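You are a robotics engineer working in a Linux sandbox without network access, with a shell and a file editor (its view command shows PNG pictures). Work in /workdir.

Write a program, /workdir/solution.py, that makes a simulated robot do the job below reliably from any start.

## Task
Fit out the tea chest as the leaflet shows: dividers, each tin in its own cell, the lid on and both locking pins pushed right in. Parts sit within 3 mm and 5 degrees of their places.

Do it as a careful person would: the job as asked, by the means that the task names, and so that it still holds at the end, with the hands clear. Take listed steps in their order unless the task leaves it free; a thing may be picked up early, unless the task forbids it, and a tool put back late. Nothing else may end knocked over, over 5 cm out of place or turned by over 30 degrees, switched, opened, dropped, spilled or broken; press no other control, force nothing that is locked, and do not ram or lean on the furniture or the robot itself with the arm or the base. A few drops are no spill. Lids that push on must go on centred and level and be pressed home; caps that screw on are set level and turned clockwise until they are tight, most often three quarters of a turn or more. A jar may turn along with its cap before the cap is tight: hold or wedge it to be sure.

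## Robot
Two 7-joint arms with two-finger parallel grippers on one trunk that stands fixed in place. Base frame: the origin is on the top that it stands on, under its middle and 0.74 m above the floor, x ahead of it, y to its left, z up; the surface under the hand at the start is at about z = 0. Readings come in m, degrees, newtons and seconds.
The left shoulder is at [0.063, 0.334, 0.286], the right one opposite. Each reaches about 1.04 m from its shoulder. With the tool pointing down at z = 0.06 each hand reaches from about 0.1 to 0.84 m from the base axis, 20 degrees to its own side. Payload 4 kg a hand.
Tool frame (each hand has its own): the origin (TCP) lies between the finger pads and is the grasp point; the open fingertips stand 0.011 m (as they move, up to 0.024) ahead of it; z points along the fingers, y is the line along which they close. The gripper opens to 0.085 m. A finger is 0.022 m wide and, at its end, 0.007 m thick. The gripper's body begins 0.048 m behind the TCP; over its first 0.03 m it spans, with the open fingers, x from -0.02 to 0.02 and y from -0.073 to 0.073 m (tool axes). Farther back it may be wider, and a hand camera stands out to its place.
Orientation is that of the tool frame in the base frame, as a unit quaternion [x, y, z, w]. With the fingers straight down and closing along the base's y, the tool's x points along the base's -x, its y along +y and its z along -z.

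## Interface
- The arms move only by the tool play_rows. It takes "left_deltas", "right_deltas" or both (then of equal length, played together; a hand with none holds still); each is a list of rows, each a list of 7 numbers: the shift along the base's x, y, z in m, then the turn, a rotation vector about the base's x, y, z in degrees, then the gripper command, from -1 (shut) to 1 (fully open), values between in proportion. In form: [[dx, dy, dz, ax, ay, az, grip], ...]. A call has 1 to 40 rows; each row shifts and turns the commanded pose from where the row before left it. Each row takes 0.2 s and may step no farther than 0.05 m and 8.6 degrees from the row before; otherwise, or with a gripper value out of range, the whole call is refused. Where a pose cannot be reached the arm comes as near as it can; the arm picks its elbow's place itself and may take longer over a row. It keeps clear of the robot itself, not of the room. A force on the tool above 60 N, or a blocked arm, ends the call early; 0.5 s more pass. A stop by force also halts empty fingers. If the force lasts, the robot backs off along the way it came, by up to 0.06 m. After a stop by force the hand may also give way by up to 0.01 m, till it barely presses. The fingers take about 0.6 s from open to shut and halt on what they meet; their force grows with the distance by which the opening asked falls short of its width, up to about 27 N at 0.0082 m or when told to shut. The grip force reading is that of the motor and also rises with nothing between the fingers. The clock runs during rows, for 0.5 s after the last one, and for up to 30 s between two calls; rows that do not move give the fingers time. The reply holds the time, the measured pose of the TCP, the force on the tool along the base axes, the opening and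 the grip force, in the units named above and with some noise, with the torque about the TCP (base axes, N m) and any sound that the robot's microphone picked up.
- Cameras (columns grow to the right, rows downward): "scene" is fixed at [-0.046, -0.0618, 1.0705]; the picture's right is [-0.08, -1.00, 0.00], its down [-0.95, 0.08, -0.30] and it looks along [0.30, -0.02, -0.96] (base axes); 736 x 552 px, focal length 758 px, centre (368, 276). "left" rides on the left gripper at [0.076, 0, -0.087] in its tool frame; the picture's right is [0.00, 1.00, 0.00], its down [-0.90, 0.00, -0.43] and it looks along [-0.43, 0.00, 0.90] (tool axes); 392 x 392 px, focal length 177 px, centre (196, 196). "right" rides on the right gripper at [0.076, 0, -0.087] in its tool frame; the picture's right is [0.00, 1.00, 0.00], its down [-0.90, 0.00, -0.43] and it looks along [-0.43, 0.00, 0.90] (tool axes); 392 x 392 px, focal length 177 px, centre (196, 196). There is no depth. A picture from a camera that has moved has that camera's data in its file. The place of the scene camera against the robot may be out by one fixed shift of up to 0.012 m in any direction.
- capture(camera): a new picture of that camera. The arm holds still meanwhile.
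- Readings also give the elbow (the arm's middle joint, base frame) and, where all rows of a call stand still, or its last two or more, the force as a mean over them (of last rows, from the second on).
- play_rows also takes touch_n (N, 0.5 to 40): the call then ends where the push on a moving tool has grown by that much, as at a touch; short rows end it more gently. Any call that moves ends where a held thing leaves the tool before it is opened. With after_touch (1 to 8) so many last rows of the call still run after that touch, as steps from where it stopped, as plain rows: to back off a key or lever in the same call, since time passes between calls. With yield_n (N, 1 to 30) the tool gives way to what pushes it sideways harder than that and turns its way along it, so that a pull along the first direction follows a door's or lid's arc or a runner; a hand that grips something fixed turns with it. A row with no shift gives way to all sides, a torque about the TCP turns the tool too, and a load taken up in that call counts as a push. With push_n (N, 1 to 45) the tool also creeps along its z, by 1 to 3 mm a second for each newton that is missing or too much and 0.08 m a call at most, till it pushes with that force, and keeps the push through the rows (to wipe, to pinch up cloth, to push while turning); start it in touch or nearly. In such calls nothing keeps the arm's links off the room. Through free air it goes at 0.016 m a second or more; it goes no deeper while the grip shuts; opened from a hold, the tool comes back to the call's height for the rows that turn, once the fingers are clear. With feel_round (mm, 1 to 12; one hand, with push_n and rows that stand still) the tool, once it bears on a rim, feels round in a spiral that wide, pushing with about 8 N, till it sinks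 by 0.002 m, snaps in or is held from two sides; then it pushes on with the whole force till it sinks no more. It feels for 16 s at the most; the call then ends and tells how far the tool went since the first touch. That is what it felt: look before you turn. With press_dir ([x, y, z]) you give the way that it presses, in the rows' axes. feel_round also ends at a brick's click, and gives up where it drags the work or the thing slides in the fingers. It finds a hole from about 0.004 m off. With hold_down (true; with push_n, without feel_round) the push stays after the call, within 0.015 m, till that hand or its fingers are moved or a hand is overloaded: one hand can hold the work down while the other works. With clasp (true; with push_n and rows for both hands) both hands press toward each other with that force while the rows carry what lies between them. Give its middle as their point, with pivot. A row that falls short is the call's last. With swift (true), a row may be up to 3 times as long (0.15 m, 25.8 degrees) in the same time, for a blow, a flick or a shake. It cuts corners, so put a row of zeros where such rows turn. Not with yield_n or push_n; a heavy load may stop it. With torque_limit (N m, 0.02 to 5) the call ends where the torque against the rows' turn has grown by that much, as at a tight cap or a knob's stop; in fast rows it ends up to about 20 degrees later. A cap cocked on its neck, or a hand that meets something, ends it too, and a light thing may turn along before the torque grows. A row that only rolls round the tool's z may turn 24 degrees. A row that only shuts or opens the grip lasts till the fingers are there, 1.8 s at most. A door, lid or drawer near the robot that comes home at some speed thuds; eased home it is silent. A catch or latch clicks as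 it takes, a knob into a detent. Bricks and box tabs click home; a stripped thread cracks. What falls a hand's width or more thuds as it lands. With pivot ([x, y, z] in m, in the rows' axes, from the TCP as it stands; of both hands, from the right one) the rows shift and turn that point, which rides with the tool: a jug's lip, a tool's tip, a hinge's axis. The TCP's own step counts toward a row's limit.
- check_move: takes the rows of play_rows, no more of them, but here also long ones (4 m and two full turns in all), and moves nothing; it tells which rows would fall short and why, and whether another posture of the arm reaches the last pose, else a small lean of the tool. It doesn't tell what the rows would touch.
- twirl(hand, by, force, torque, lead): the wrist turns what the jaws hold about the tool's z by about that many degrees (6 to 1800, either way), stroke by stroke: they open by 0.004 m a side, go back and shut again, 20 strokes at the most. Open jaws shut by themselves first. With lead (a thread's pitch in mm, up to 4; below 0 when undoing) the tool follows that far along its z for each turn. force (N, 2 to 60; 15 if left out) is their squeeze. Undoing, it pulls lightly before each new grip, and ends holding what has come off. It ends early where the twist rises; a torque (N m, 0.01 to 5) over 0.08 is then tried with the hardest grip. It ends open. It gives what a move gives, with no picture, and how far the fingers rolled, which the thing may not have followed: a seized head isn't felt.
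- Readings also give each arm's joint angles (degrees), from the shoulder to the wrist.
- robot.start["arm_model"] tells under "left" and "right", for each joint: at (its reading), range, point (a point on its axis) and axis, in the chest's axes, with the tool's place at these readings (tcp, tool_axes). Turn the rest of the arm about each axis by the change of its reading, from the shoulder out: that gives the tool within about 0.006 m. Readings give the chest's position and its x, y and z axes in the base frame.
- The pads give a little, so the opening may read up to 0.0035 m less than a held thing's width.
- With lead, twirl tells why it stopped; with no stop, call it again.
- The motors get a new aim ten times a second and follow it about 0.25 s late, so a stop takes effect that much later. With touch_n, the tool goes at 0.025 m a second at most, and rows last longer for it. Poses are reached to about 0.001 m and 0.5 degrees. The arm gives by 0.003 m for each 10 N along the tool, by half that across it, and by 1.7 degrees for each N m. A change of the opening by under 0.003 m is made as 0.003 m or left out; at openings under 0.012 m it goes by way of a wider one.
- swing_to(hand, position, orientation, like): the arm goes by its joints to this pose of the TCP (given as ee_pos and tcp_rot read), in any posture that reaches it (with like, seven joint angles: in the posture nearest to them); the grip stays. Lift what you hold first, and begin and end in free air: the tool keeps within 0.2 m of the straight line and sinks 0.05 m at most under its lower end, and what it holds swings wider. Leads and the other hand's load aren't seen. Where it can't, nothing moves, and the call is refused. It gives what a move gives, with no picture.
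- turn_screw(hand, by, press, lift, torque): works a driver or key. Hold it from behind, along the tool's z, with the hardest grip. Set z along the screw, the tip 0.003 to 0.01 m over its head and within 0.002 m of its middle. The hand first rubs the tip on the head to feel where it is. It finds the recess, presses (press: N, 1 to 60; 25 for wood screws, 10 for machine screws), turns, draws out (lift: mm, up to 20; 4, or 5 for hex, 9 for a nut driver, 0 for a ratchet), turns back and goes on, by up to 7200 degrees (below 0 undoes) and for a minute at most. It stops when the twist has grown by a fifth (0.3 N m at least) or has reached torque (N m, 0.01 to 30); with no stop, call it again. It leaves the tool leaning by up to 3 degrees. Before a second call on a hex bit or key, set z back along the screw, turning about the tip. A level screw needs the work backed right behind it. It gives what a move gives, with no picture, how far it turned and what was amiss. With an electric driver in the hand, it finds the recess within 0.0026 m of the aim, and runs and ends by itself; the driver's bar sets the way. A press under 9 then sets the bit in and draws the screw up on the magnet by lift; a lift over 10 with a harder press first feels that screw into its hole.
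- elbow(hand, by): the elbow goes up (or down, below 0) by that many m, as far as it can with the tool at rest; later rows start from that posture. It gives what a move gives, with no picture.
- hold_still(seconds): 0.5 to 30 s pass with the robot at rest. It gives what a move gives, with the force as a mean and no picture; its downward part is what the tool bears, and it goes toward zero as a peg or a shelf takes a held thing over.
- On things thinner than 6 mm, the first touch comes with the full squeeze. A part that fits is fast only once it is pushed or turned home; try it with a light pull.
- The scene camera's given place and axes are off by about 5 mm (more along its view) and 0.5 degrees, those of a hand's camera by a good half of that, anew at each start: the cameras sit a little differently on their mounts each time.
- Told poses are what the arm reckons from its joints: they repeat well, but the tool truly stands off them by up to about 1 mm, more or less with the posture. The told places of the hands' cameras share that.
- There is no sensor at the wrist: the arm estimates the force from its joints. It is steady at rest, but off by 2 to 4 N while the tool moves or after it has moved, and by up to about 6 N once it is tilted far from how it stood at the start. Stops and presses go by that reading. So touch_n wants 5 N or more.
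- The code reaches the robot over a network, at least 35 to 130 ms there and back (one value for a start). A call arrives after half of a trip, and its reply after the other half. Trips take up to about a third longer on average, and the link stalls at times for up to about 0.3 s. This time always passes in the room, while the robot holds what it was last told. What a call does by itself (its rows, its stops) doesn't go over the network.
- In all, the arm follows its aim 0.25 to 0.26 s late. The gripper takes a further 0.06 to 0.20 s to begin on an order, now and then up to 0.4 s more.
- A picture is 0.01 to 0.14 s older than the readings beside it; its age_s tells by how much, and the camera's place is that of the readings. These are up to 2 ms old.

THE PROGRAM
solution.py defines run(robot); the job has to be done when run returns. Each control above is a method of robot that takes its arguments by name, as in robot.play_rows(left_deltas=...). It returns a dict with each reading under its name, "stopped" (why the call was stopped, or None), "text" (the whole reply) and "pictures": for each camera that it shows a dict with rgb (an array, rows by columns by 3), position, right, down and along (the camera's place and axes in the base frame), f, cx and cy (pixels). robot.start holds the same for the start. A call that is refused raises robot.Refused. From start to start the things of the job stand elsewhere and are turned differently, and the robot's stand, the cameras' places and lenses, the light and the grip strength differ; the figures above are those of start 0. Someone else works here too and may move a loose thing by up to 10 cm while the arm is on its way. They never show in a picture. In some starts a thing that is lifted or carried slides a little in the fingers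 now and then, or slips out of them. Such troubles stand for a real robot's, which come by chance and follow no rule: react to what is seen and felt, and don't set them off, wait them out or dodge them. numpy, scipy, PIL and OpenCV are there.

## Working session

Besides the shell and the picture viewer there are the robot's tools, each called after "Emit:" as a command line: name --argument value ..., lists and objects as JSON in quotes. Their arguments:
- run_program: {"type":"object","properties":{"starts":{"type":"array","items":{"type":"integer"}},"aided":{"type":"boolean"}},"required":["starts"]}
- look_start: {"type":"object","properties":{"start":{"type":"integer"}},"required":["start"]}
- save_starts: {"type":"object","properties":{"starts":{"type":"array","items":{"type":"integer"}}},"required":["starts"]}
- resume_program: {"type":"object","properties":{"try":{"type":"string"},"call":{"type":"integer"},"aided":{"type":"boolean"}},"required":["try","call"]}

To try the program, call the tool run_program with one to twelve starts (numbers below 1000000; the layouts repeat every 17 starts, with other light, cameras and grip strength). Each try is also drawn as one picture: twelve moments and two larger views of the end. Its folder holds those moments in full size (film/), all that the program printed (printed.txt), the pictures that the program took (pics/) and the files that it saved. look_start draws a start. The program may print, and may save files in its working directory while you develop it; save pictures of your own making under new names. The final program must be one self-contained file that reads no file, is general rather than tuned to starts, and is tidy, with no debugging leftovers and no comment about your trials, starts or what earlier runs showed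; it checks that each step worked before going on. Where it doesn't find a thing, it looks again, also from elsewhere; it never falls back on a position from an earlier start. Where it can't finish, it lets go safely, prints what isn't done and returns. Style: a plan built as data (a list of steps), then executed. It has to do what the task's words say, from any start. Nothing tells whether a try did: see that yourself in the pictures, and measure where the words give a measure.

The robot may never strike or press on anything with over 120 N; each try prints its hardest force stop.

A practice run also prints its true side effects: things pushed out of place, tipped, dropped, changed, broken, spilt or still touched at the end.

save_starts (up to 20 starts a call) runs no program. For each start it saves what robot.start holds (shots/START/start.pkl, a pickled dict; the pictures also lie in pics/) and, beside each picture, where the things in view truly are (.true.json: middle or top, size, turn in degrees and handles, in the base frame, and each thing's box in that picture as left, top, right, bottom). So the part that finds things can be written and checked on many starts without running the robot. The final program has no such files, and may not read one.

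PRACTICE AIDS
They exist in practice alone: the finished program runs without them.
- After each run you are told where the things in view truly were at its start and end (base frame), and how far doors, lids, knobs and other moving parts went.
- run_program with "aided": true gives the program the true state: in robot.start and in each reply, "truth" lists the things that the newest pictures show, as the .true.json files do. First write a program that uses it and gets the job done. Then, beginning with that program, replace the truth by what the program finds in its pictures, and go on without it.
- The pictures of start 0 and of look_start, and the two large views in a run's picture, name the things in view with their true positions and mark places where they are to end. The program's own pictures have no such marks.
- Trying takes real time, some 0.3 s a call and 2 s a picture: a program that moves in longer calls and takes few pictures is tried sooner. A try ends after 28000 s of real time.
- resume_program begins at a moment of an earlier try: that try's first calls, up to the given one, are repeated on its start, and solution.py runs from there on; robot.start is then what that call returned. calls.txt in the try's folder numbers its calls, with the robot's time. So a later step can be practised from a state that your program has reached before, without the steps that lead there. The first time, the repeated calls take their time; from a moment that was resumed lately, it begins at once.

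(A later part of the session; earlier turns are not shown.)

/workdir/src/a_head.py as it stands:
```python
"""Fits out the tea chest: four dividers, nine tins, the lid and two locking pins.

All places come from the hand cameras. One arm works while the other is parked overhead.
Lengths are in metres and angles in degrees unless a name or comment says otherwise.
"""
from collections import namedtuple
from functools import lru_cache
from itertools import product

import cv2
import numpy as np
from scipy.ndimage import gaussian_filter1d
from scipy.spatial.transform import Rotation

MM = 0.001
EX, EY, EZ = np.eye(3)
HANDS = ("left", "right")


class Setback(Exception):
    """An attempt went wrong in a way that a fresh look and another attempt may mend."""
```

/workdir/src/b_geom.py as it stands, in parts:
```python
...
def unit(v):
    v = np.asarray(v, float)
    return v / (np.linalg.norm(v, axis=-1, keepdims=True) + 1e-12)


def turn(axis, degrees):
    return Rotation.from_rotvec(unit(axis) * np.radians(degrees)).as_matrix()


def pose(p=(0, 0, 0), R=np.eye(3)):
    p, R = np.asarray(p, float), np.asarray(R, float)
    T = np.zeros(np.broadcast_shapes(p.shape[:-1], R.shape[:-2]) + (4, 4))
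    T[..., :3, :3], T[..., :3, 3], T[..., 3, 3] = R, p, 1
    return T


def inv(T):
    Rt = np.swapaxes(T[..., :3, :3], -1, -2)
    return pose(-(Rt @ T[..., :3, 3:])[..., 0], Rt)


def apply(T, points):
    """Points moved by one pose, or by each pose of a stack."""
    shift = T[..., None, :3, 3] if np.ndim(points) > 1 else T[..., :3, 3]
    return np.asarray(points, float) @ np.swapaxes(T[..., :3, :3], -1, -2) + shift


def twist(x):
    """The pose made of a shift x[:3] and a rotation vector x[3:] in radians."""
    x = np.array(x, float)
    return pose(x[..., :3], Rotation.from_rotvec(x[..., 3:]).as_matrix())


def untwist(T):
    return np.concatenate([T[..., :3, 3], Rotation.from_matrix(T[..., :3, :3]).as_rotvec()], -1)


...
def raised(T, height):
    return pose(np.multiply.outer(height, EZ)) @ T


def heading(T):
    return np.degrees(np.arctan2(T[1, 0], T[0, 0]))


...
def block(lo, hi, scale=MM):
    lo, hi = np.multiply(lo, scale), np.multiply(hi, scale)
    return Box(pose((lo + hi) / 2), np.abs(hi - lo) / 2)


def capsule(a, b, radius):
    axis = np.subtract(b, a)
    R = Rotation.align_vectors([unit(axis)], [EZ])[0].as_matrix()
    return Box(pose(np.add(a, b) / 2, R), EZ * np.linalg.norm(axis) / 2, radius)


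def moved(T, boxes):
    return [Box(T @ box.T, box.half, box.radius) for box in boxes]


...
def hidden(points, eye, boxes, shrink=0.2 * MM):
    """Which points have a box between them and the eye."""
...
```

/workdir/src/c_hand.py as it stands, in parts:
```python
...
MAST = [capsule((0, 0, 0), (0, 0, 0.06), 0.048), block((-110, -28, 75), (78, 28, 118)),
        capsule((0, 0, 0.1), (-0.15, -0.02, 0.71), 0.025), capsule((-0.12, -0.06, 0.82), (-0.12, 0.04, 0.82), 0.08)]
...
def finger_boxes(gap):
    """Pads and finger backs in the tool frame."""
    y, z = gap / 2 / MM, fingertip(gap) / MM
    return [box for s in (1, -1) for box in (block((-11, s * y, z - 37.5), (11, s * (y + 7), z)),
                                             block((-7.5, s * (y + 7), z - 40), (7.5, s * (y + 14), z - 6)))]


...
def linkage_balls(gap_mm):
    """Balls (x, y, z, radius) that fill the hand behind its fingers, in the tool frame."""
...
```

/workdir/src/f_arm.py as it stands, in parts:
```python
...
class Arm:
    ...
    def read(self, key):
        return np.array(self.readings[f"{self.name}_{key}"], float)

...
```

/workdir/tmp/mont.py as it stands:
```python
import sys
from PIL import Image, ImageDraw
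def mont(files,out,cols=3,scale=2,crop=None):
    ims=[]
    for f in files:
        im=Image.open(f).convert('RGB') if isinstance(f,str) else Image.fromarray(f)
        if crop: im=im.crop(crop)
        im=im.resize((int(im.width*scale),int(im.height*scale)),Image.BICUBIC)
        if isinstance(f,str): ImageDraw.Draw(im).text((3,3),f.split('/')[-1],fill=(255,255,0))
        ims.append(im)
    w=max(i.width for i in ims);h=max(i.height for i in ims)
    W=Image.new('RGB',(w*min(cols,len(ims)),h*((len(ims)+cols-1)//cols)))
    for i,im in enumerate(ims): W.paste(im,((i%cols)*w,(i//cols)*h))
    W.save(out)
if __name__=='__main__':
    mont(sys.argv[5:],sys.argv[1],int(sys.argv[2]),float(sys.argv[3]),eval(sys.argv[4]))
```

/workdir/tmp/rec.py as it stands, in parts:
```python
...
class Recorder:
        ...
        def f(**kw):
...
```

```bash
cd /workdir; cat > src/d1_shapes.py <<'E'


# ---------------------------------------------------------------- what the parts look like

Colour = namedtuple("Colour", "hue spread saturation value")
COLOURS = {
    "red": Colour(2, 12, (0.3, 2), (0.25, 9)), "orange": Colour(21, 8, (0.58, 2), (0.4, 9)),
    "yellow": Colour(48, 8, (0.58, 2), (0.3, 9)), "green": Colour(113, 19, (0.24, 2), (0.15, 9)),
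    "blue": Colour(221, 16, (0.33, 2), (0.25, 9)), "purple": Colour(270, 22, (0.2, 2), (0.15, 9)),
    "pink": Colour(338, 14, (0.18, 0.52), (0.25, 9)), "black": Colour(0, 999, (-1, 0.4), (-1, 0.42)),
    "white": Colour(0, 999, (-1, 0.16), (0.42, 9)), "walnut": Colour(21, 12, (0.22, 2), (-1, 0.85)),
    "maple": Colour(39, 10, (0.17, 0.68), (0.3, 9)), "ivory": Colour(40, 35, (0.04, 0.35), (0.6, 9)),
    "brass": Colour(46, 9, (0.5, 2), (0.25, 9)), "mat": Colour(148, 17, (0.17, 2), (0.15, 9)),
}

Edges = namedtuple("Edges", "points tangents faces smooth lengths")
Shape = namedtuple("Shape", "edges solids symmetries rests girth")
ALONG_X = pose(R=np.array([EY, EZ, EX]).T)
ALONG_Y = pose(R=np.array([EX, EZ, -EY]).T)


def rectangle(x, y, rounding=0.0):
    angles = np.radians([0, 30, 60, 90] if rounding else [0])
    corner = np.c_[np.cos(angles), np.sin(angles)] * rounding + (x - rounding, y - rounding)
    return np.vstack([corner, corner[::-1] * (-1, 1), -corner, corner[::-1] * (1, -1)])


def circle(radius):
    angles = np.radians(np.arange(0, 360, 20))
    return radius * np.c_[np.cos(angles), np.sin(angles)]


def mirrored(half):
    return np.vstack([half, np.array(half[::-1]) * (-1, 1)])


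def prism(outline, lo, hi, step, frame=np.eye(4), rims=(-1, 1), hollow=False):
    """Rows of samples along the edges of a prism, given in mm with an anticlockwise outline.

    A row holds the point, the tangent, the normals of the two faces that meet there, whether
    they meet smoothly (so that only a silhouette shows) and the length that the sample stands for.
    """
    corners = np.c_[outline, np.zeros(len(outline))]
    ends = np.roll(corners, -1, 0)
    sides = np.cross(unit(ends - corners), EZ) * (-1 if hollow else 1)
    lines = []
    for a, b, side, before in zip(corners, ends, sides, np.roll(sides, 1, 0)):
        lines.append((a + lo * EZ, a + hi * EZ, side, before, side @ before > 0.8))
        for rim in rims:
            z = (hi if rim > 0 else lo) * EZ
            lines.append((a + z, b + z, side, EZ if hollow else rim * EZ, False))
    rows, R = [], frame[:3, :3]
    for a, b, one, other, smooth in lines:
        length = np.linalg.norm(b - a)
        count = max(1, round(length / step))
        for t in (np.arange(count) + 0.5) / count:
            rows.append([*apply(frame, (a + t * (b - a)) * MM), *R @ unit(b - a), *R @ one, *R @ other,
                         smooth, length / count * MM])
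    return np.array(rows)


def make_shape(prisms, solids, symmetries, rests, girth):
    """Rests are the ways the shape may lie on the plane z = 0; girth is about half its width."""
    rows = np.vstack(prisms)
    rows = rows[np.random.default_rng(0).permutation(len(rows))]
    edges = Edges(rows[:, :3], rows[:, 3:6], rows[:, 6:12].reshape(-1, 2, 3), rows[:, 12] > 0, rows[:, 13])
    lying = [pose(-EZ * (edges.points @ R[2]).min(), R) for R in rests]
    return Shape(edges, solids, [pose(R=R) for R in symmetries], np.array(lying), girth * MM)


LEVEL, HALF_TURN = np.eye(3), turn(EZ, 180)
CHEST_RIM, CHEST_FLOOR, LID_SEAT, LID_HEIGHT, KNOB_TOP = 56.5, 10, 40, 41.5, 69
LID_HALF = np.array([78.3, 93.3])
HOLE_HEIGHT = 8.3
TIN_HALF = np.array([23.5, 18.5, 31.5])
PIN_HEAD, PIN_SHANK = 15, 13


def make_chest():
    quarter = np.array([(65, 24.5), (68, 24.5), (68, 30.5), (65, 30.5), (65, 80),
                        (25.5, 80), (25.5, 83), (19.5, 83), (19.5, 80)])
    half = mirrored(quarter)
    walls = [block((sx * x0, sy * y0, 0), (sx * x, sy * y, z))
             for x, y, z in ((72, 87, CHEST_RIM), (78.5, 93.5, 38))
             for sx, sy, x0, y0 in ((1, 1, 68, -y), (-1, 1, 68, -y), (1, 1, -x, 83), (1, -1, -x, 83))]
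    prisms = [prism(rectangle(78.5, 93.5), 0, 38, 8), prism(rectangle(72, 87), 38, CHEST_RIM, 6, rims=[1]),
              prism(np.vstack([half, -half]), CHEST_RIM - 6, CHEST_RIM, 7, rims=[1], hollow=True)]
    return make_shape(prisms, walls + [block((-72, -87, 0), (72, 87, CHEST_FLOOR))], [LEVEL, HALF_TURN], [LEVEL], 60)


def make_divider(half_length, slot, slots_up):
    foot = [(half_length - 1.5, -20), (half_length, -13), (half_length, 20)]
    if slots_up:
        half = foot + [(slot + 5.6, 20), (slot + 3, 15), (slot + 3, 0), (slot - 3, 0), (slot - 3, 20)]
    else:
        half = [(slot - 4.5, -20), (slot - 2.7, -15), (slot - 2.7, 0), (slot + 2.7, 0), (slot + 2.7, -15),
                (slot + 4.5, -20)] + foot
    return make_shape([prism(mirrored(half), -2.3, 2.3, 6, ALONG_Y)],
                      [block((-half_length, -2.3, -20), (half_length, 2.3, 20))], [LEVEL, HALF_TURN],
                      [LEVEL, turn(EX, 90), turn(EX, 45), turn(EX, -45)], 12)


CHEST = make_chest()
LONG_DIVIDER = make_divider(82, 27.5, True)
SHORT_DIVIDER = make_divider(67, 22.5, False)
TIN = make_shape([prism(rectangle(*TIN_HALF[:2], 5), -TIN_HALF[2], TIN_HALF[2], 5)], [block(-TIN_HALF, TIN_HALF)],
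                 [LEVEL, HALF_TURN], [LEVEL] + [turn(axis, a) for axis in (EX, EY) for a in (90, 22, -22, 48, -48)], 15)
LID = make_shape([prism(rectangle(*LID_HALF), 0, LID_HEIGHT, 7), prism(circle(13), 56, 65, 5, rims=[])],
                 [block((*-LID_HALF, 0), (*LID_HALF, LID_HEIGHT)), block((-12, -12, LID_HEIGHT), (12, 12, KNOB_TOP))],
                 [LEVEL, HALF_TURN], [LEVEL], 60)
PIN = make_shape([prism(circle(6), 0, PIN_HEAD, 2.5, ALONG_X), prism(circle(3), 2 - PIN_SHANK, 0, 2.5, ALONG_X, rims=[]),
                  prism(circle(1), -PIN_SHANK, 0.5 - PIN_SHANK, 2.5, ALONG_X, rims=[-1])],
                 [block((0, -4.5, -4.5), (PIN_HEAD, 4.5, 4.5)), block((-PIN_SHANK, -0.5, -0.5), (0, 0.5, 0.5))],
                 [LEVEL], [LEVEL], 5)
E
cat > src/d2_vision.py <<'E'


# ---------------------------------------------------------------- fitting shapes to pictures

Evidence = namedtuple("Evidence", "owner by_part by_camera offset strength length")
Found = namedtuple("Found", "T support seen")
LOOSE = np.array([0.02, 0.02, 0.02, 0.3, 0.3, 0.3])
FLAT = np.array([0.02, 0.02, 1e-4, 2e-4, 2e-4, 0.3])
SEARCH = ((14, 400), (11, 120), (8, 50), (6, 24), (4, 12), (3, 8), (2, 8), (1.5, 8))
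POLISH = ((4, 8), (3, 8), (2, 8), (1.5, 8), (1.5, 8))
TAPS = np.linspace(-1.5, 1.5, 19)


def band(values, lo, hi, softness):
    return np.clip(np.minimum(values - lo, hi - values) / softness + 0.5, 0, 1)


def lookup(image, uv, interpolation=cv2.INTER_LINEAR):
    """An image's values at any array of pixel positions."""
    flat = uv.reshape(-1, 2).astype(np.float32)
    padded = np.vstack([flat, np.zeros((1024 - len(flat) % 1024, 2), np.float32)]).reshape(-1, 1024, 2)
    values = cv2.remap(image, padded, None, interpolation, borderMode=cv2.BORDER_REPLICATE)
    return values.reshape(-1, *image.shape[2:])[:len(flat)].reshape(uv.shape[:-1] + image.shape[2:])


class Camera:
    """A hand camera: how it truly sits against its told place, and its colour cast."""

    def __init__(self):
        self.correction = np.eye(4)
        self.greys = []

    def balanced(self, rgb):
        """The picture scaled so that the bare table is about (1, 1, 1)."""
        pixels = cv2.blur(rgb, (3, 3))[::3, ::3].reshape(-1, 3).astype(np.float32)
        brightest = pixels.max(1)
        grey = pixels[(pixels.min(1) > 0.75 * brightest) & (brightest > 80) & (brightest < 250)]
        if len(grey) > len(pixels) / 8 or not self.greys:
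            self.greys.append(np.median(grey if len(grey) else pixels, 0))
        return rgb.astype(np.float32) / np.median(self.greys, 0).astype(np.float32)


class View:
    """One picture, with the robot's own parts that stood in its way."""

    def __init__(self, picture, camera, tool, gap, blockers):
        axes = np.array([picture[key] for key in ("right", "down", "along")]).T
        self.told = pose(picture["position"], Rotation.from_matrix(axes).as_matrix())
        self.camera, self.tool, self.gap = camera, tool, gap
        self.blockers = blockers + moved(tool, finger_boxes(gap))
        self.f, self.centre = picture["f"], np.array([picture["cx"], picture["cy"]]) - 0.5
        self.rgb = camera.balanced(np.asarray(picture["rgb"]))
        self.size = np.array(self.rgb.shape[1::-1])
        self.hsv = cv2.cvtColor(cv2.GaussianBlur(self.rgb, (0, 0), 0.8), cv2.COLOR_RGB2HSV)
        self.slopes = {}

    @property
    def T(self):
        return self.told @ self.camera.correction

    def pixels(self, local):
        return self.f * local[..., :2] / np.maximum(local[..., 2:], 1e-3) + self.centre

    def project(self, points):
        local = apply(inv(self.T), points)
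        return self.pixels(local), local[..., 2]

    def likeness(self, colour):
        """How well each pixel suits a colour, from 0 to 1."""
        hue, spread, saturation, value = COLOURS[colour]
        h, s, v = cv2.split(self.hsv)
        return (band((h - hue + 180) % 360 - 180, -spread, spread, 6) * band(s, *saturation, 0.08)
                * band(v, *value, 0.12))

    def slope(self, blur):
        """The colour gradient's products xx, xy and yy, in units of the picture's grain."""
        if blur not in self.slopes:
            smooth = cv2.GaussianBlur(np.sqrt(self.rgb + 0.05), (0, 0), blur)
            gx, gy = (cv2.Sobel(smooth, -1, *order, ksize=1) for order in ((1, 0), (0, 1)))
            products = np.dstack([(gx * gx).sum(2), (gx * gy).sum(2), (gy * gy).sum(2)])
            self.slopes[blur] = products / np.median(products[..., 0] + products[..., 2])
        return self.slopes[blur]

    def depths(self, boxes):
        """The depth of the nearest known thing at each pixel, with a small margin round each."""
        depths = np.full(self.size[::-1], np.inf, np.float32)
        for box in moved(inv(self.T), self.blockers + boxes):
            half = box.half + box.radius * 0.9
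            corners = apply(box.T, CORNERS * half)
            if corners[:, 2].max() < 0.02:
                continue
            uv = self.pixels(corners)
            (u0, v0), (u1, v1) = np.clip([uv.min(0), uv.max(0) + 2], 0, self.size).astype(int)
            u, v = ((np.arange(a, b, dtype=np.float32) - c) / self.f for a, b, c in zip((u0, v0), (u1, v1), self.centre))
            enter, leave = np.float32(0), np.float32(np.inf)
            for axis, h in zip(box.T[:3, :3].T, half):
                ray = np.add.outer(v * axis[1], u * axis[0] + axis[2] + 1e-9).astype(np.float32)
                a, b = np.float32(axis @ box.T[:3, 3] - h) / ray, np.float32(axis @ box.T[:3, 3] + h) / ray
                enter, leave = np.maximum(enter, np.minimum(a, b)), np.minimum(leave, np.maximum(a, b))
            patch = depths[v0:v1, u0:u1]
            np.minimum(patch, enter, out=patch, where=(leave > enter) & (enter > 0))
        links = np.zeros(depths.shape, np.uint8)
        balls = linkage_balls(round(self.gap / MM))
        for (u, v), z, radius in zip(*self.project(apply(self.tool, balls[:, :3])), balls[:, 3]):
            if z > 0.03 and radius < 0.02:
                cv2.circle(links, (int(u), int(v)), int(self.f * radius / z), 1, -1)
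        depths[links > 0] = 0
        return cv2.erode(np.minimum(depths, 9), np.ones((3, 3), np.uint8))

    def shows(self, uv, depth, depths):
        inside = (depth > 0.02) & (uv > 3).all(-1) & (uv < self.size - 4).all(-1)
        return inside & (lookup(depths, uv, cv2.INTER_NEAREST) > depth - 3 * MM)


class Sight:
    """A view made ready for finding one colour among known things."""

    def __init__(self, view, colour, boxes):
        self.view, self.depths, self.likeness = view, view.depths(boxes), view.likeness(colour)
        self.layers = {}

    def layer(self, blur):
        if blur not in self.layers:
            self.layers[blur] = np.dstack([self.view.slope(blur), cv2.GaussianBlur(self.likeness, (0, 0), blur)])
        return self.layers[blur]

    def evidence(self, shape, poses, reach):
        """For each edge sample in sight, how far off the best picture edge lies within reach pixels."""
        view = self.view
        count = max(70, len(shape.edges.points) * 8 // max(8, len(poses)))
        points, tangents, faces, smooth, lengths = (column[:count] for column in shape.edges)
        relative = inv(view.T) @ poses
        eyes = inv(relative)[:, :3, 3]
        facing = np.einsum("hi,mki->hmk", eyes, faces) > np.einsum("mi,mki->mk", points, faces)
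        outline = facing[..., 0] != facing[..., 1]
        owner, k = np.nonzero(outline | (facing[..., 0] & ~smooth))
        R = relative[owner, :3, :3]
        local = np.einsum("nij,nj->ni", R, points[k]) + relative[owner, :3, 3]
        uv = view.pixels(local)
        ok = view.shows(uv, local[:, 2], self.depths)
        if len(shape.solids) > 1:
            ok &= ~hidden(points[k], eyes[owner], shape.solids)
        owner, k, R, local, uv = owner[ok], k[ok], R[ok], local[ok], uv[ok]

        across = np.cross(tangents[k], unit(eyes[owner] - points[k]))
        length = lengths[k] * np.linalg.norm(across, axis=1) * view.f / local[:, 2] * len(shape.edges.points) / len(points)
        across = unit(across) * np.where(np.einsum("ni,nki->n", across, faces[k]) < 0, -1, 1)[:, None]
        seen_across = np.einsum("nij,nj->ni", R, across)
        normal = unit(seen_across[:, :2])
        gain = view.f / (local[:, 2:] * np.linalg.norm(seen_across[:, :2], axis=1, keepdims=True) + 1e-9)
        offset, strength = self.best_edge(uv, normal, outline[owner, k], reach)
        return Evidence(owner, gain * np.c_[across, np.cross(points[k], across)],
                        -gain * np.c_[seen_across, np.cross(local, seen_across)], offset, strength, length)

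    def best_edge(self, uv, normal, outline, reach):
        """Searches along each outward normal for an edge with the part's colour on its inner side."""
        span = max(reach, 3)
        taps = (TAPS * span).astype(np.float32)
        layer = self.layer(0.8 if reach < 5 else 1.3 if reach < 10 else 2.0)
        xx, xy, yy, likeness = np.moveaxis(lookup(layer, uv[:, None] + taps[:, None] * normal[:, None]), -1, 0)
        nx, ny = normal.T[:, :, None].astype(np.float32)
        power = (nx * nx * xx + 2 * nx * ny * xy + ny * ny * yy)
        clean = np.maximum(0, 3 * power - 2 * (xx + yy))[:, 3:-3]
        inner, outer = likeness[:, :-6], likeness[:, 6:]
        suits = np.where(outline[:, None], inner * (1 - 0.55 * outer), 0.45 * np.minimum(inner, outer))
        peak = (power[:, 3:-3] >= power[:, 2:-4]) & (power[:, 3:-3] > power[:, 4:-2])
        response = peak * clean / (clean + 6) * (0.12 + 0.88 * suits)
        best = (response * np.exp(-0.5 * (taps[3:-3] / (0.7 * reach)) ** 2)).argmax(1)
        each = np.arange(len(uv))
        a, b, c = (np.sqrt(np.maximum(power[each, best + i], 0)) for i in (2, 3, 4))
        nudge = np.clip(0.5 * (a - c) / np.minimum(a - 2 * b + c, -1e-6), -0.5, 0.5)
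        return taps[best + 3] + nudge * (taps[1] - taps[0]), response[each, best]


def trust(evidence, reach):
    return evidence.length * evidence.strength / (1 + (2.5 * evidence.offset / reach) ** 2) / reach ** 2


def fit(shape, poses, sights, stages=POLISH, freedom=LOOSE):
    """Draws each pose onto the edges in the pictures, and returns the best ones in order.

    A stage is (reach in pixels, poses kept). Freedom tells how far a pose may stray, along and
    about the shape's own axes, or is the matrix of that prior.
    """
    poses = np.array(poses).reshape(-1, 4, 4)
    strayed = np.zeros((len(poses), 6))
    prior = np.diag(freedom ** -2.0) if freedom.ndim == 1 else freedom
    for reach, keep in stages:
        found = Evidence(*map(np.concatenate, zip(*[sight.evidence(shape, poses, reach) for sight in sights])))
        total = csr_matrix((np.ones(len(found.owner)), (found.owner, np.arange(len(found.owner)))),
                           (len(poses), len(found.owner)))
        J, weighted = found.by_part, found.by_part * trust(found, reach)[:, None]
        normal = (total @ (weighted[:, :, None] * J[:, None, :]).reshape(-1, 36)).reshape(-1, 6, 6) + prior
        step = np.linalg.solve(normal, (total @ (weighted * found.offset[:, None]) - strayed @ prior)[..., None])[..., 0]
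        left = found.offset - np.einsum("ni,ni->n", J, step[found.owner])
        seen = total @ found.length
        support = total @ (found.length * found.strength * np.exp(-0.5 * (left / (0.3 * reach + 0.3)) ** 2))
        support = support / (seen + 0.15 * seen.max() + 1e-9) * 1.15
        order = np.argsort(-support)[:keep]
        poses, strayed = (poses @ twist(step))[order], (strayed + step)[order]
    return [Found(*values) for values in zip(poses, support[order], seen[order])]


def calibrate(camera, shape, T, sights):
    """Corrects a camera's mount from views all round a level shape; returns the shape's pose."""
    prior = np.diag(np.r_[FLAT, [0.003] * 3, [0.006] * 3] ** -2.0)
    strayed = np.r_[np.zeros(6), untwist(camera.correction)]
    for reach in (9, 7, 5, 4, 3, 2, 2, 1.5, 1.5):
        found = Evidence(*map(np.concatenate, zip(*[sight.evidence(shape, T[None], reach) for sight in sights])))
        J = np.c_[found.by_part, found.by_camera]
        weighted = J * trust(found, reach)[:, None]
        step = np.linalg.solve(weighted.T @ J + prior, weighted.T @ found.offset - prior @ strayed)
        strayed += step
        T, camera.correction = T @ twist(step[:6]), camera.correction @ twist(step[6:])
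    return T


def votes(sights, maps, points, radius):
    """How much each point looks like the middle of a patch of that radius in all of the maps."""
    total, count = np.zeros(len(points)), np.zeros(len(points))
    for sight, image in zip(sights, maps):
        view, table = sight.view, cv2.integral(image)
        uv, depth = view.project(points)
        ok = view.shows(uv, depth - radius, sight.depths)
        means = []
        for scale in (1, 3):
            half = (scale * radius * view.f / depth[ok])[:, None]
            (u0, v0), (u1, v1) = (np.clip(uv[ok] + 1 + s * half + (s > 0), 0, view.size).astype(int).T for s in (-1, 1))
            means.append((table[v1, u1] - table[v0, u1] - table[v1, u0] + table[v0, u0]) / ((u1 - u0) * (v1 - v0)))
        weight = np.minimum(1, 0.3 / depth[ok]) ** 2
        total[ok] += weight * np.sqrt(np.maximum(0, means[0] - 0.8 * means[1]))
        count[ok] += weight
    return total / (count + 0.4)


def print_marks(sight):
    """Where sharp marks stand on a pale ground: all that tells a white thing from the table."""
    xx, _, yy = cv2.split(sight.view.slope(0.8))
    pale = cv2.erode(cv2.morphologyEx(sight.likeness, cv2.MORPH_CLOSE, np.ones((3, 3))), np.ones((7, 7)))
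    return np.clip(2 * pale * (xx + yy) / (xx + yy + 40) - 0.2, 0, 1)


def peaks(points, scores, spacing, count):
    chosen, scores = [], scores.copy()
    while len(chosen) < count and scores.max() > 0.08:
        chosen.append(points[scores.argmax()])
        scores[np.linalg.norm((points - chosen[-1])[:, :2], axis=1) < spacing] = 0
    return chosen
E
python3 - <<'E'
import re
s=open('src/a_head.py').read()
s=s.replace("from scipy.ndimage import gaussian_filter1d\n","from scipy.sparse import csr_matrix\n").replace('HANDS =','CORNERS = np.array(list(product((-1, 1), repeat=3)))\nHANDS =')
open('src/a_head.py','w').write(s)
E
cat > tmp/vlib.py <<'E'
import sys,pickle,time,glob
sys.path.insert(0,'/workdir/tmp')
for _f in sorted(glob.glob('/workdir/src/[a-f]*.py')): exec(compile(open(_f).read(),_f,'exec'))
from mont import mont
np.set_printoptions(precision=2,suppress=True,linewidth=200)
RUNS=['004_start0']+[f'005_start{i}' for i in (1,2,4,6,8,10,13,16)]
COLS=[capsule((.06,s*.33,0),(.06,s*.33,.29),.05) for s in (1,-1)]
def load(run):
    L=pickle.load(open(f'/workdir/runs/{run}/log.pkl','rb')); cams={h:Camera() for h in HANDS}; rd={}; V=[]
    for n,k,r in L:
        rd.update({a:b for a,b in r.items() if a.startswith(HANDS)})
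        if n=='capture' and k['camera']!='scene':
            h=k['camera']; v=View(r['pictures'][h],cams[h],pose(rd[h+'_ee_pos'],Rotation.from_quat(rd[h+'_tcp_rot']).as_matrix()),rd[h+'_finger_gap'],MAST+COLS)
            v.tag=r['tag'] or ('',); v.hand=h; v.truth=r.get('truth',[]); v.raw=r['pictures'][h]['rgb']; V.append(v)
    return V,cams
def draw(v,items,sc=1,col=(0,255,255),depths=None):
    im=cv2.resize(np.clip(v.rgb**.8*170,0,255).astype(np.uint8),None,fx=sc,fy=sc,interpolation=cv2.INTER_CUBIC)
    if depths is not None: im[cv2.Canny(cv2.resize((depths<.16).astype(np.uint8)*255,None,fx=sc,fy=sc),50,100)>0]=(255,0,255)
    for shape,T in items:
        e=shape.edges; eye=apply(inv(T),v.T[:3,3]); f=np.einsum('mi,mki->mk',eye-e.points,e.faces)>0; ok=(f[:,0]!=f[:,1])|(f[:,0]&~e.smooth)
        if len(shape.solids)>1: ok&=~hidden(e.points,eye,shape.solids)
        a,z=v.project(apply(T,e.points-e.tangents*e.lengths[:,None]*.3)); b,_=v.project(apply(T,e.points+e.tangents*e.lengths[:,None]*.3)); ok&=z>.02
        for p,q in zip(a[ok],b[ok]): cv2.line(im,tuple((((p+.5)*sc-.5)*16).astype(int).tolist()),tuple((((q+.5)*sc-.5)*16).astype(int).tolist()),col,1,cv2.LINE_AA,4)
    return im
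def desc(T): return f'{T[:3,3]*1000} y{heading(T):.1f} t{np.degrees(np.arccos(np.clip(T[2,2],-1,1))):.1f}'
E
cat > tmp/t1.py <<'E'
from vlib import *
grid=np.array([(x,y,.035) for x in np.arange(0.05,.6,.015) for y in np.arange(-.6,.7,.015)])
CAL={}
for run in RUNS:
    V,cams=load(run); t=time.time()
    S=[Sight(v,'walnut',[]) for v in V if v.tag[0]=='first']
    seeds=peaks(grid,votes(S,[s.likeness for s in S],grid,.06),.1,4)
    res=[]
    for p in seeds:
        H=[pose((p[0]+dx,p[1]+dy,0),turn(EZ,y)) for y in range(0,180,15) for dx in (-.02,0,.02) for dy in (-.02,0,.02)]
        c=fit(CHEST,H,S,SEARCH,FLAT)[0]; l=fit(LID,raised(np.array(H),.009),S,SEARCH,FLAT)[0]; res.append(c)
        print('   ',p,'chest',desc(c.T),round(c.support,2),int(c.seen),'| lid',desc(l.T),round(l.support,2),int(l.seen))
    C=max(res,key=lambda c:c.support).T; print(run,round(time.time()-t,2))
    for h in HANDS:
        S=[Sight(v,'walnut',[]) for v in V if v.tag[0]=='calib' and v.hand==h]; t=time.time()
        T=calibrate(cams[h],CHEST,C,S); x=untwist(cams[h].correction); CAL[run,h]=cams[h].correction; CAL[run,'chest']=T
        print('  ',h,len(S),desc(T),x[:3]*1000,np.degrees(x[3:]),round(time.time()-t,2),[ (round(f.support,2),np.round((f.T[:2,3]-T[:2,3])*1000,1).tolist()) for s in S for f in fit(CHEST,T,[s],POLISH,FLAT)])
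pickle.dump(CAL,open('/workdir/tmp/cal.pkl','wb'))
E
python3 tmp/t1.py
```

```text
    [ 0.26 -0.15  0.04] chest [ 282.94 -123.81   -0.05] y0.2 t0.0 0.43 1588 | lid [ 285.91 -117.96    8.99] y0.2 t0.0 0.25 622
    [0.35 0.18 0.04] chest [356.32 215.18  -0.01] y2.4 t0.0 0.16 914 | lid [353.31 213.71   8.99] y-177.8 t0.0 0.45 384
    [ 0.33 -0.07  0.04] chest [ 297.76 -109.02   -0.01] y90.2 t0.0 0.17 1629 | lid [ 310.13 -109.59    9.  ] y90.1 t0.0 0.16 624
    [0.35 0.29 0.04] chest [341.25 228.82   0.  ] y92.5 t0.0 0.14 933 | lid [352.5  232.35   9.  ] y2.3 t0.0 0.28 359
004_start0 1.17
   left 4 [ 283.25 -124.99   -0.05] y0.4 t0.0 [-3.05  1.82 -1.17] [0.08 0.25 0.  ] 0.2 [(np.float64(0.51), [0.1, -0.0]), (np.float64(0.49), [-0.0, -0.1]), (np.float64(0.51), [-0.1, 0.0]), (np.float64(0.5), [-0.0, 0.0])]
   right 4 [ 283.15 -125.26   -0.05] y0.0 t0.0 [-2.69  1.13 -1.16] [0.13 0.12 0.14] 0.18 [(np.float64(0.53), [0.2, -0.0]), (np.float64(0.49), [-0.0, -0.1]), (np.float64(0.53), [-0.1, -0.0]), (np.float64(0.59), [-0.0, 0.0])]
    [0.3  0.   0.04] chest [331.7   22.92   0.06] y0.3 t0.0 0.4 1617 | lid [332.7   22.76   8.97] y-179.5 t0.0 0.45 637
    [0.35 0.09 0.04] chest [331.81  63.81   0.02] y-0.2 t0.0 0.19 1578 | lid [332.61  42.5    8.99] y0.5 t0.0 0.33 613
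    [0.36 0.35 0.04] chest [382.25 380.77   0.  ] y-176.7 t0.0 0.23 873 | lid [377.12 376.65   9.02] y4.2 t0.0 0.37 371
    [0.36 0.45 0.04] chest [380.51 399.43   0.01] y-177.1 t0.0 0.14 824 | lid [376.94 379.27   9.02] y-176.3 t0.0 0.36 368
005_start1 1.13
   left 5 [334.01  25.05  -0.06] y0.3 t0.0 [ 4.2  -0.23  6.09] [-0.1  -0.41 -0.01] 0.22 [(np.float64(0.53), [0.3, 0.3]), (np.float64(0.55), [-0.1, -0.1]), (np.float64(0.54), [0.2, 0.1]), (np.float64(0.59), [-0.0, -0.0]), (np.float64(0.59), [-0.1, 0.3])]
   right 5 [334.29  25.25   0.04] y0.2 t0.0 [1.5  1.13 3.21] [-0.12  0.28 -0.  ] 0.23 [(np.float64(0.51), [0.3, 0.3]), (np.float64(0.55), [-0.2, -0.0]), (np.float64(0.48), [0.2, 0.2]), (np.float64(0.57), [-0.1, -0.0]), (np.float64(0.57), [0.1, 0.1])]
    [0.3  0.06 0.04] chest [332.35  79.47  -0.05] y-0.4 t0.0 0.37 1841 | lid [330.05  84.99   8.98] y-0.1 t0.0 0.35 733
    [0.35 0.15 0.04] chest [332.88 116.44  -0.01] y-1.2 t0.0 0.19 1905 | lid [315.06  93.56   8.99] y90.0 t0.0 0.25 768
    [0.42 0.42 0.04] chest [425.2  460.6   -0.02] y20.0 t0.0 0.15 855 | lid [422.46 458.71   8.97] y19.5 t0.0 0.4 431
    [0.41 0.53 0.04] chest [424.52 461.66  -0.02] y19.0 t0.0 0.14 855 | lid [422.44 459.11   8.97] y19.4 t0.0 0.39 431
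005_start2 1.21
   left 5 [333.14  75.35  -0.04] y-0.2 t0.0 [-2.83  2.73 -5.02] [-0.12  0.05 -0.23] 0.22 [(np.float64(0.63), [-0.0, 0.2]), (np.float64(0.6), [-0.1, -0.0]), (np.float64(0.61), [-0.1, 0.1]), (np.float64(0.56), [0.0, -0.0]), (np.float64(0.59), [0.2, 0.1])]
   right 5 [332.91  74.33   0.11] y0.3 t0.0 [ 1.2  -4.09 11.81] [-0.05 -0.23 -0.21] 0.22 [(np.float64(0.59), [0.1, 0.1]), (np.float64(0.57), [-0.0, 0.1]), (np.float64(0.54), [-0.1, -0.0]), (np.float64(0.56), [-0.0, -0.0]), (np.float64(0.58), [0.5, -0.5])]
    [ 0.26 -0.04  0.04] chest [287.03 -25.22   0.07] y-0.0 t0.0 0.4 1528 | lid [288.36 -23.46   8.96] y-0.8 t0.0 0.44 586
    [0.33 0.27 0.04] chest [351.35 305.34  -0.  ] y-1.0 t0.0 0.17 809 | lid [347.46 301.35   9.02] y-179.9 t0.0 0.51 337
    [0.32 0.39 0.04] chest [336.73 366.97  -0.  ] y90.7 t0.0 0.11 616 | lid [347.56 348.83   9.01] y-0.1 t0.0 0.25 274
    [0.3  0.05 0.04] chest [287.    19.16   0.02] y0.1 t0.0 0.18 1368 | lid [289.06  10.66   8.98] y-0.7 t0.0 0.22 559
005_start4 1.05
   left 5 [283.19 -25.6    0.08] y-0.3 t0.0 [-0.06 -1.4   2.24] [ 0.38 -0.12  0.22] 0.23 [(np.float64(0.57), [0.7, 0.2]), (np.float64(0.6), [-0.1, 0.0]), (np.float64(0.49), [0.5, 0.1]), (np.float64(0.54), [-0.1, -0.0]), (np.float64(0.6), [-0.0, -0.1])]
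   right 5 [283.93 -24.98   0.17] y0.5 t0.0 [ 1.63 -4.49  3.4 ] [-0.01 -0.19 -0.54] 0.22 [(np.float64(0.58), [0.4, 0.1]), (np.float64(0.55), [-0.2, 0.1]), (np.float64(0.48), [0.3, -0.1]), (np.float64(0.51), [-0.2, 0.0]), (np.float64(0.61), [0.2, -0.1])]
    [0.32 0.12 0.04] chest [334.22 125.24   0.01] y179.8 t0.0 0.37 1833 | lid [335.12 124.19   8.98] y179.9 t0.0 0.31 729
    [0.39 0.5  0.04] chest [400.26 525.95   0.  ] y174.3 t0.0 0.16 816 | lid [397.24 536.1    9.  ] y-5.8 t0.0 0.49 323
    [0.36 0.21 0.04] chest [339.13 186.51  -0.  ] y-0.2 t0.0 0.12 1837 | lid [339.23 165.75   8.99] y0.1 t0.0 0.15 720
    [0.36 0.03 0.04] chest [338.76  48.89  -0.  ] y0.1 t0.0 0.12 1914 | lid [335.67  54.21   9.  ] y0.4 t0.0 0.1 806
005_start6 1.33
   left 5 [333.11 125.3    0.01] y180.0 t0.0 [ 0.99 -1.6  -1.15] [-0.24  0.07 -0.06] 0.23 [(np.float64(0.55), [0.3, -0.2]), (np.float64(0.52), [-0.1, 0.3]), (np.float64(0.52), [0.2, 0.1]), (np.float64(0.54), [-0.1, 0.1]), (np.float64(0.54), [-0.1, -0.3])]
   right 5 [334.07 126.03   0.04] y179.9 t0.0 [ 0.03 -3.71 -3.8 ] [-0.27  0.22 -0.11] 0.22 [(np.float64(0.52), [0.2, -0.4]), (np.float64(0.51), [-0.3, 0.1]), (np.float64(0.56), [0.1, 0.2]), (np.float64(0.52), [-0.1, -0.0]), (np.float64(0.59), [0.0, -0.2])]
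    [ 0.2  -0.1   0.04] chest [232.57 -76.5    0.05] y180.0 t0.0 0.46 1219 | lid [217.93 -88.88   9.  ] y90.0 t0.0 0.38 381
    [0.29 0.21 0.04] chest [298.14 232.62  -0.  ] y0.1 t0.0 0.13 801 | lid [293.92 248.71   9.  ] y-0.0 t0.0 0.38 307
    [0.29 0.32 0.04] chest [297.92 277.75  -0.  ] y-179.3 t0.0 0.15 640 | lid [293.91 272.42   9.  ] y0.3 t0.0 0.28 279
    [ 0.29 -0.15  0.04] chest [ 247.3  -131.28    0.  ] y90.2 t0.0 0.1 1447 | lid [251.3  -99.01   9.  ] y90.3 t0.0 0.24 515
005_start8 1.07
   left 5 [233.4  -75.72  -0.01] y179.8 t0.0 [-0.8   0.58  1.3 ] [0.21 0.08 0.19] 0.22 [(np.float64(0.52), [0.2, 0.2]), (np.float64(0.51), [0.0, -0.3]), (np.float64(0.53), [-0.1, 0.1]), (np.float64(0.53), [0.0, 0.1]), (np.float64(0.57), [-0.1, 0.1])]
   right 5 [233.76 -74.96   0.12] y179.8 t0.0 [ 1.46 -1.8  -1.45] [ 0.03 -0.16  0.38] 0.22 [(np.float64(0.53), [0.2, -0.1]), (np.float64(0.5), [0.1, -0.2]), (np.float64(0.52), [-0.2, 0.4]), (np.float64(0.56), [0.1, 0.1]), (np.float64(0.57), [-0.0, -0.3])]
    [0.32 0.14 0.04] chest [335.8  123.04   0.04] y-0.1 t0.0 0.34 1894 | lid [336.7  124.27   8.98] y0.1 t0.0 0.42 798
    [0.38 0.45 0.04] chest [396.47 450.41   0.02] y-0.4 t0.0 0.16 925 | lid [395.66 447.54   9.01] y179.8 t0.0 0.55 450
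    [0.32 0.03 0.04] chest [335.77  87.7    0.02] y-0.0 t0.0 0.22 1892 | lid [337.    60.79   8.98] y0.4 t0.0 0.16 752
    [0.59 0.   0.04] chest [633.06  23.62  -0.  ] y140.0 t0.0 0.05 1037 | lid [618.04  -0.84   9.  ] y0.7 t0.0 0.09 616
005_start10 1.28
   left 5 [333.92 125.07   0.04] y-0.3 t0.0 [ 0.5   0.04 -0.4 ] [ 0.32 -0.02  0.17] 0.21 [(np.float64(0.52), [-0.1, 0.3]), (np.float64(0.53), [0.0, -0.1]), (np.float64(0.51), [-0.0, -0.2]), (np.float64(0.56), [-0.0, -0.0]), (np.float64(0.51), [0.0, 0.2])]
   right 5 [334.51 125.15   0.08] y-0.1 t0.0 [-0.17  0.43 -1.53] [ 0.19 -0.34  0.02] 0.2 [(np.float64(0.51), [0.2, 0.1]), (np.float64(0.52), [-0.0, 0.2]), (np.float64(0.52), [0.1, -0.1]), (np.float64(0.53), [-0.1, -0.0]), (np.float64(0.48), [0.1, -0.0])]
    [0.3  0.   0.04] chest [333.25  23.06   0.03] y0.3 t0.0 0.38 1836 | lid [334.42  25.46   8.96] y0.0 t0.0 0.44 685
    [0.35 0.09 0.04] chest [333.43  54.06   0.01] y-0.3 t0.0 0.22 1710 | lid [334.38  45.85   8.99] y0.2 t0.0 0.29 655
    [0.39 0.35 0.04] chest [418.73 372.82   0.01] y179.2 t0.0 0.14 804 | lid [416.68 382.6    8.99] y-1.3 t0.0 0.44 375
    [0.39 0.45 0.04] chest [419.58 413.96   0.01] y-0.6 t0.0 0.15 640 | lid [417.26 408.39   8.99] y-1.1 t0.0 0.32 331
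005_start13 1.14
   left 5 [333.55  24.68   0.04] y0.2 t0.0 [ 0.27  0.15 -0.96] [-0.17  0.23 -0.21] 0.21 [(np.float64(0.58), [0.0, 0.1]), (np.float64(0.56), [-0.1, 0.0]), (np.float64(0.56), [0.0, -0.1]), (np.float64(0.54), [-0.1, -0.1]), (np.float64(0.55), [0.3, 0.0])]
   right 5 [333.9   25.27   0.13] y0.3 t0.0 [-1.83 -1.09  2.35] [-0.01  0.02 -0.28] 0.21 [(np.float64(0.59), [0.0, 0.0]), (np.float64(0.55), [-0.0, 0.0]), (np.float64(0.56), [-0.1, -0.1]), (np.float64(0.59), [0.0, 0.0]), (np.float64(0.58), [0.2, -0.1])]
    [ 0.32 -0.19  0.04] chest [ 333.78 -174.08   -0.03] y0.8 t0.0 0.3 1572 | lid [ 334.46 -179.74    8.97] y-179.7 t0.0 0.36 675
    [0.39 0.15 0.04] chest [420.39 163.66   0.  ] y-1.1 t0.0 0.18 879 | lid [416.7  161.41   9.02] y178.7 t0.0 0.41 446
    [ 0.3  -0.09  0.04] chest [ 332.87 -119.98    0.01] y0.5 t0.0 0.19 1359 | lid [ 334.28 -127.43    8.99] y0.2 t0.0 0.28 557
    [0.44 0.24 0.04] chest [406.48 178.7   -0.  ] y88.8 t0.0 0.13 834 | lid [402.57 177.32   9.  ] y88.7 t0.0 0.27 383
005_start16 1.09
   left 5 [ 334.07 -174.72   -0.04] y0.2 t0.0 [-3.85  2.54  3.1 ] [ 0.18 -0.11 -0.09] 0.22 [(np.float64(0.53), [0.4, 0.0]), (np.float64(0.59), [-0.2, 0.0]), (np.float64(0.51), [0.3, -0.0]), (np.float64(0.54), [-0.1, -0.0]), (np.float64(0.58), [0.0, 0.1])]
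   right 5 [ 333.9  -174.84    0.04] y0.5 t0.0 [-0.58  0.74 -2.1 ] [ 0.29  0.2  -0.46] 0.21 [(np.float64(0.56), [0.6, 0.6]), (np.float64(0.53), [-0.3, -0.0]), (np.float64(0.45), [0.2, -0.0]), (np.float64(0.57), [-0.2, -0.0]), (np.float64(0.62), [0.4, 0.1])]
```

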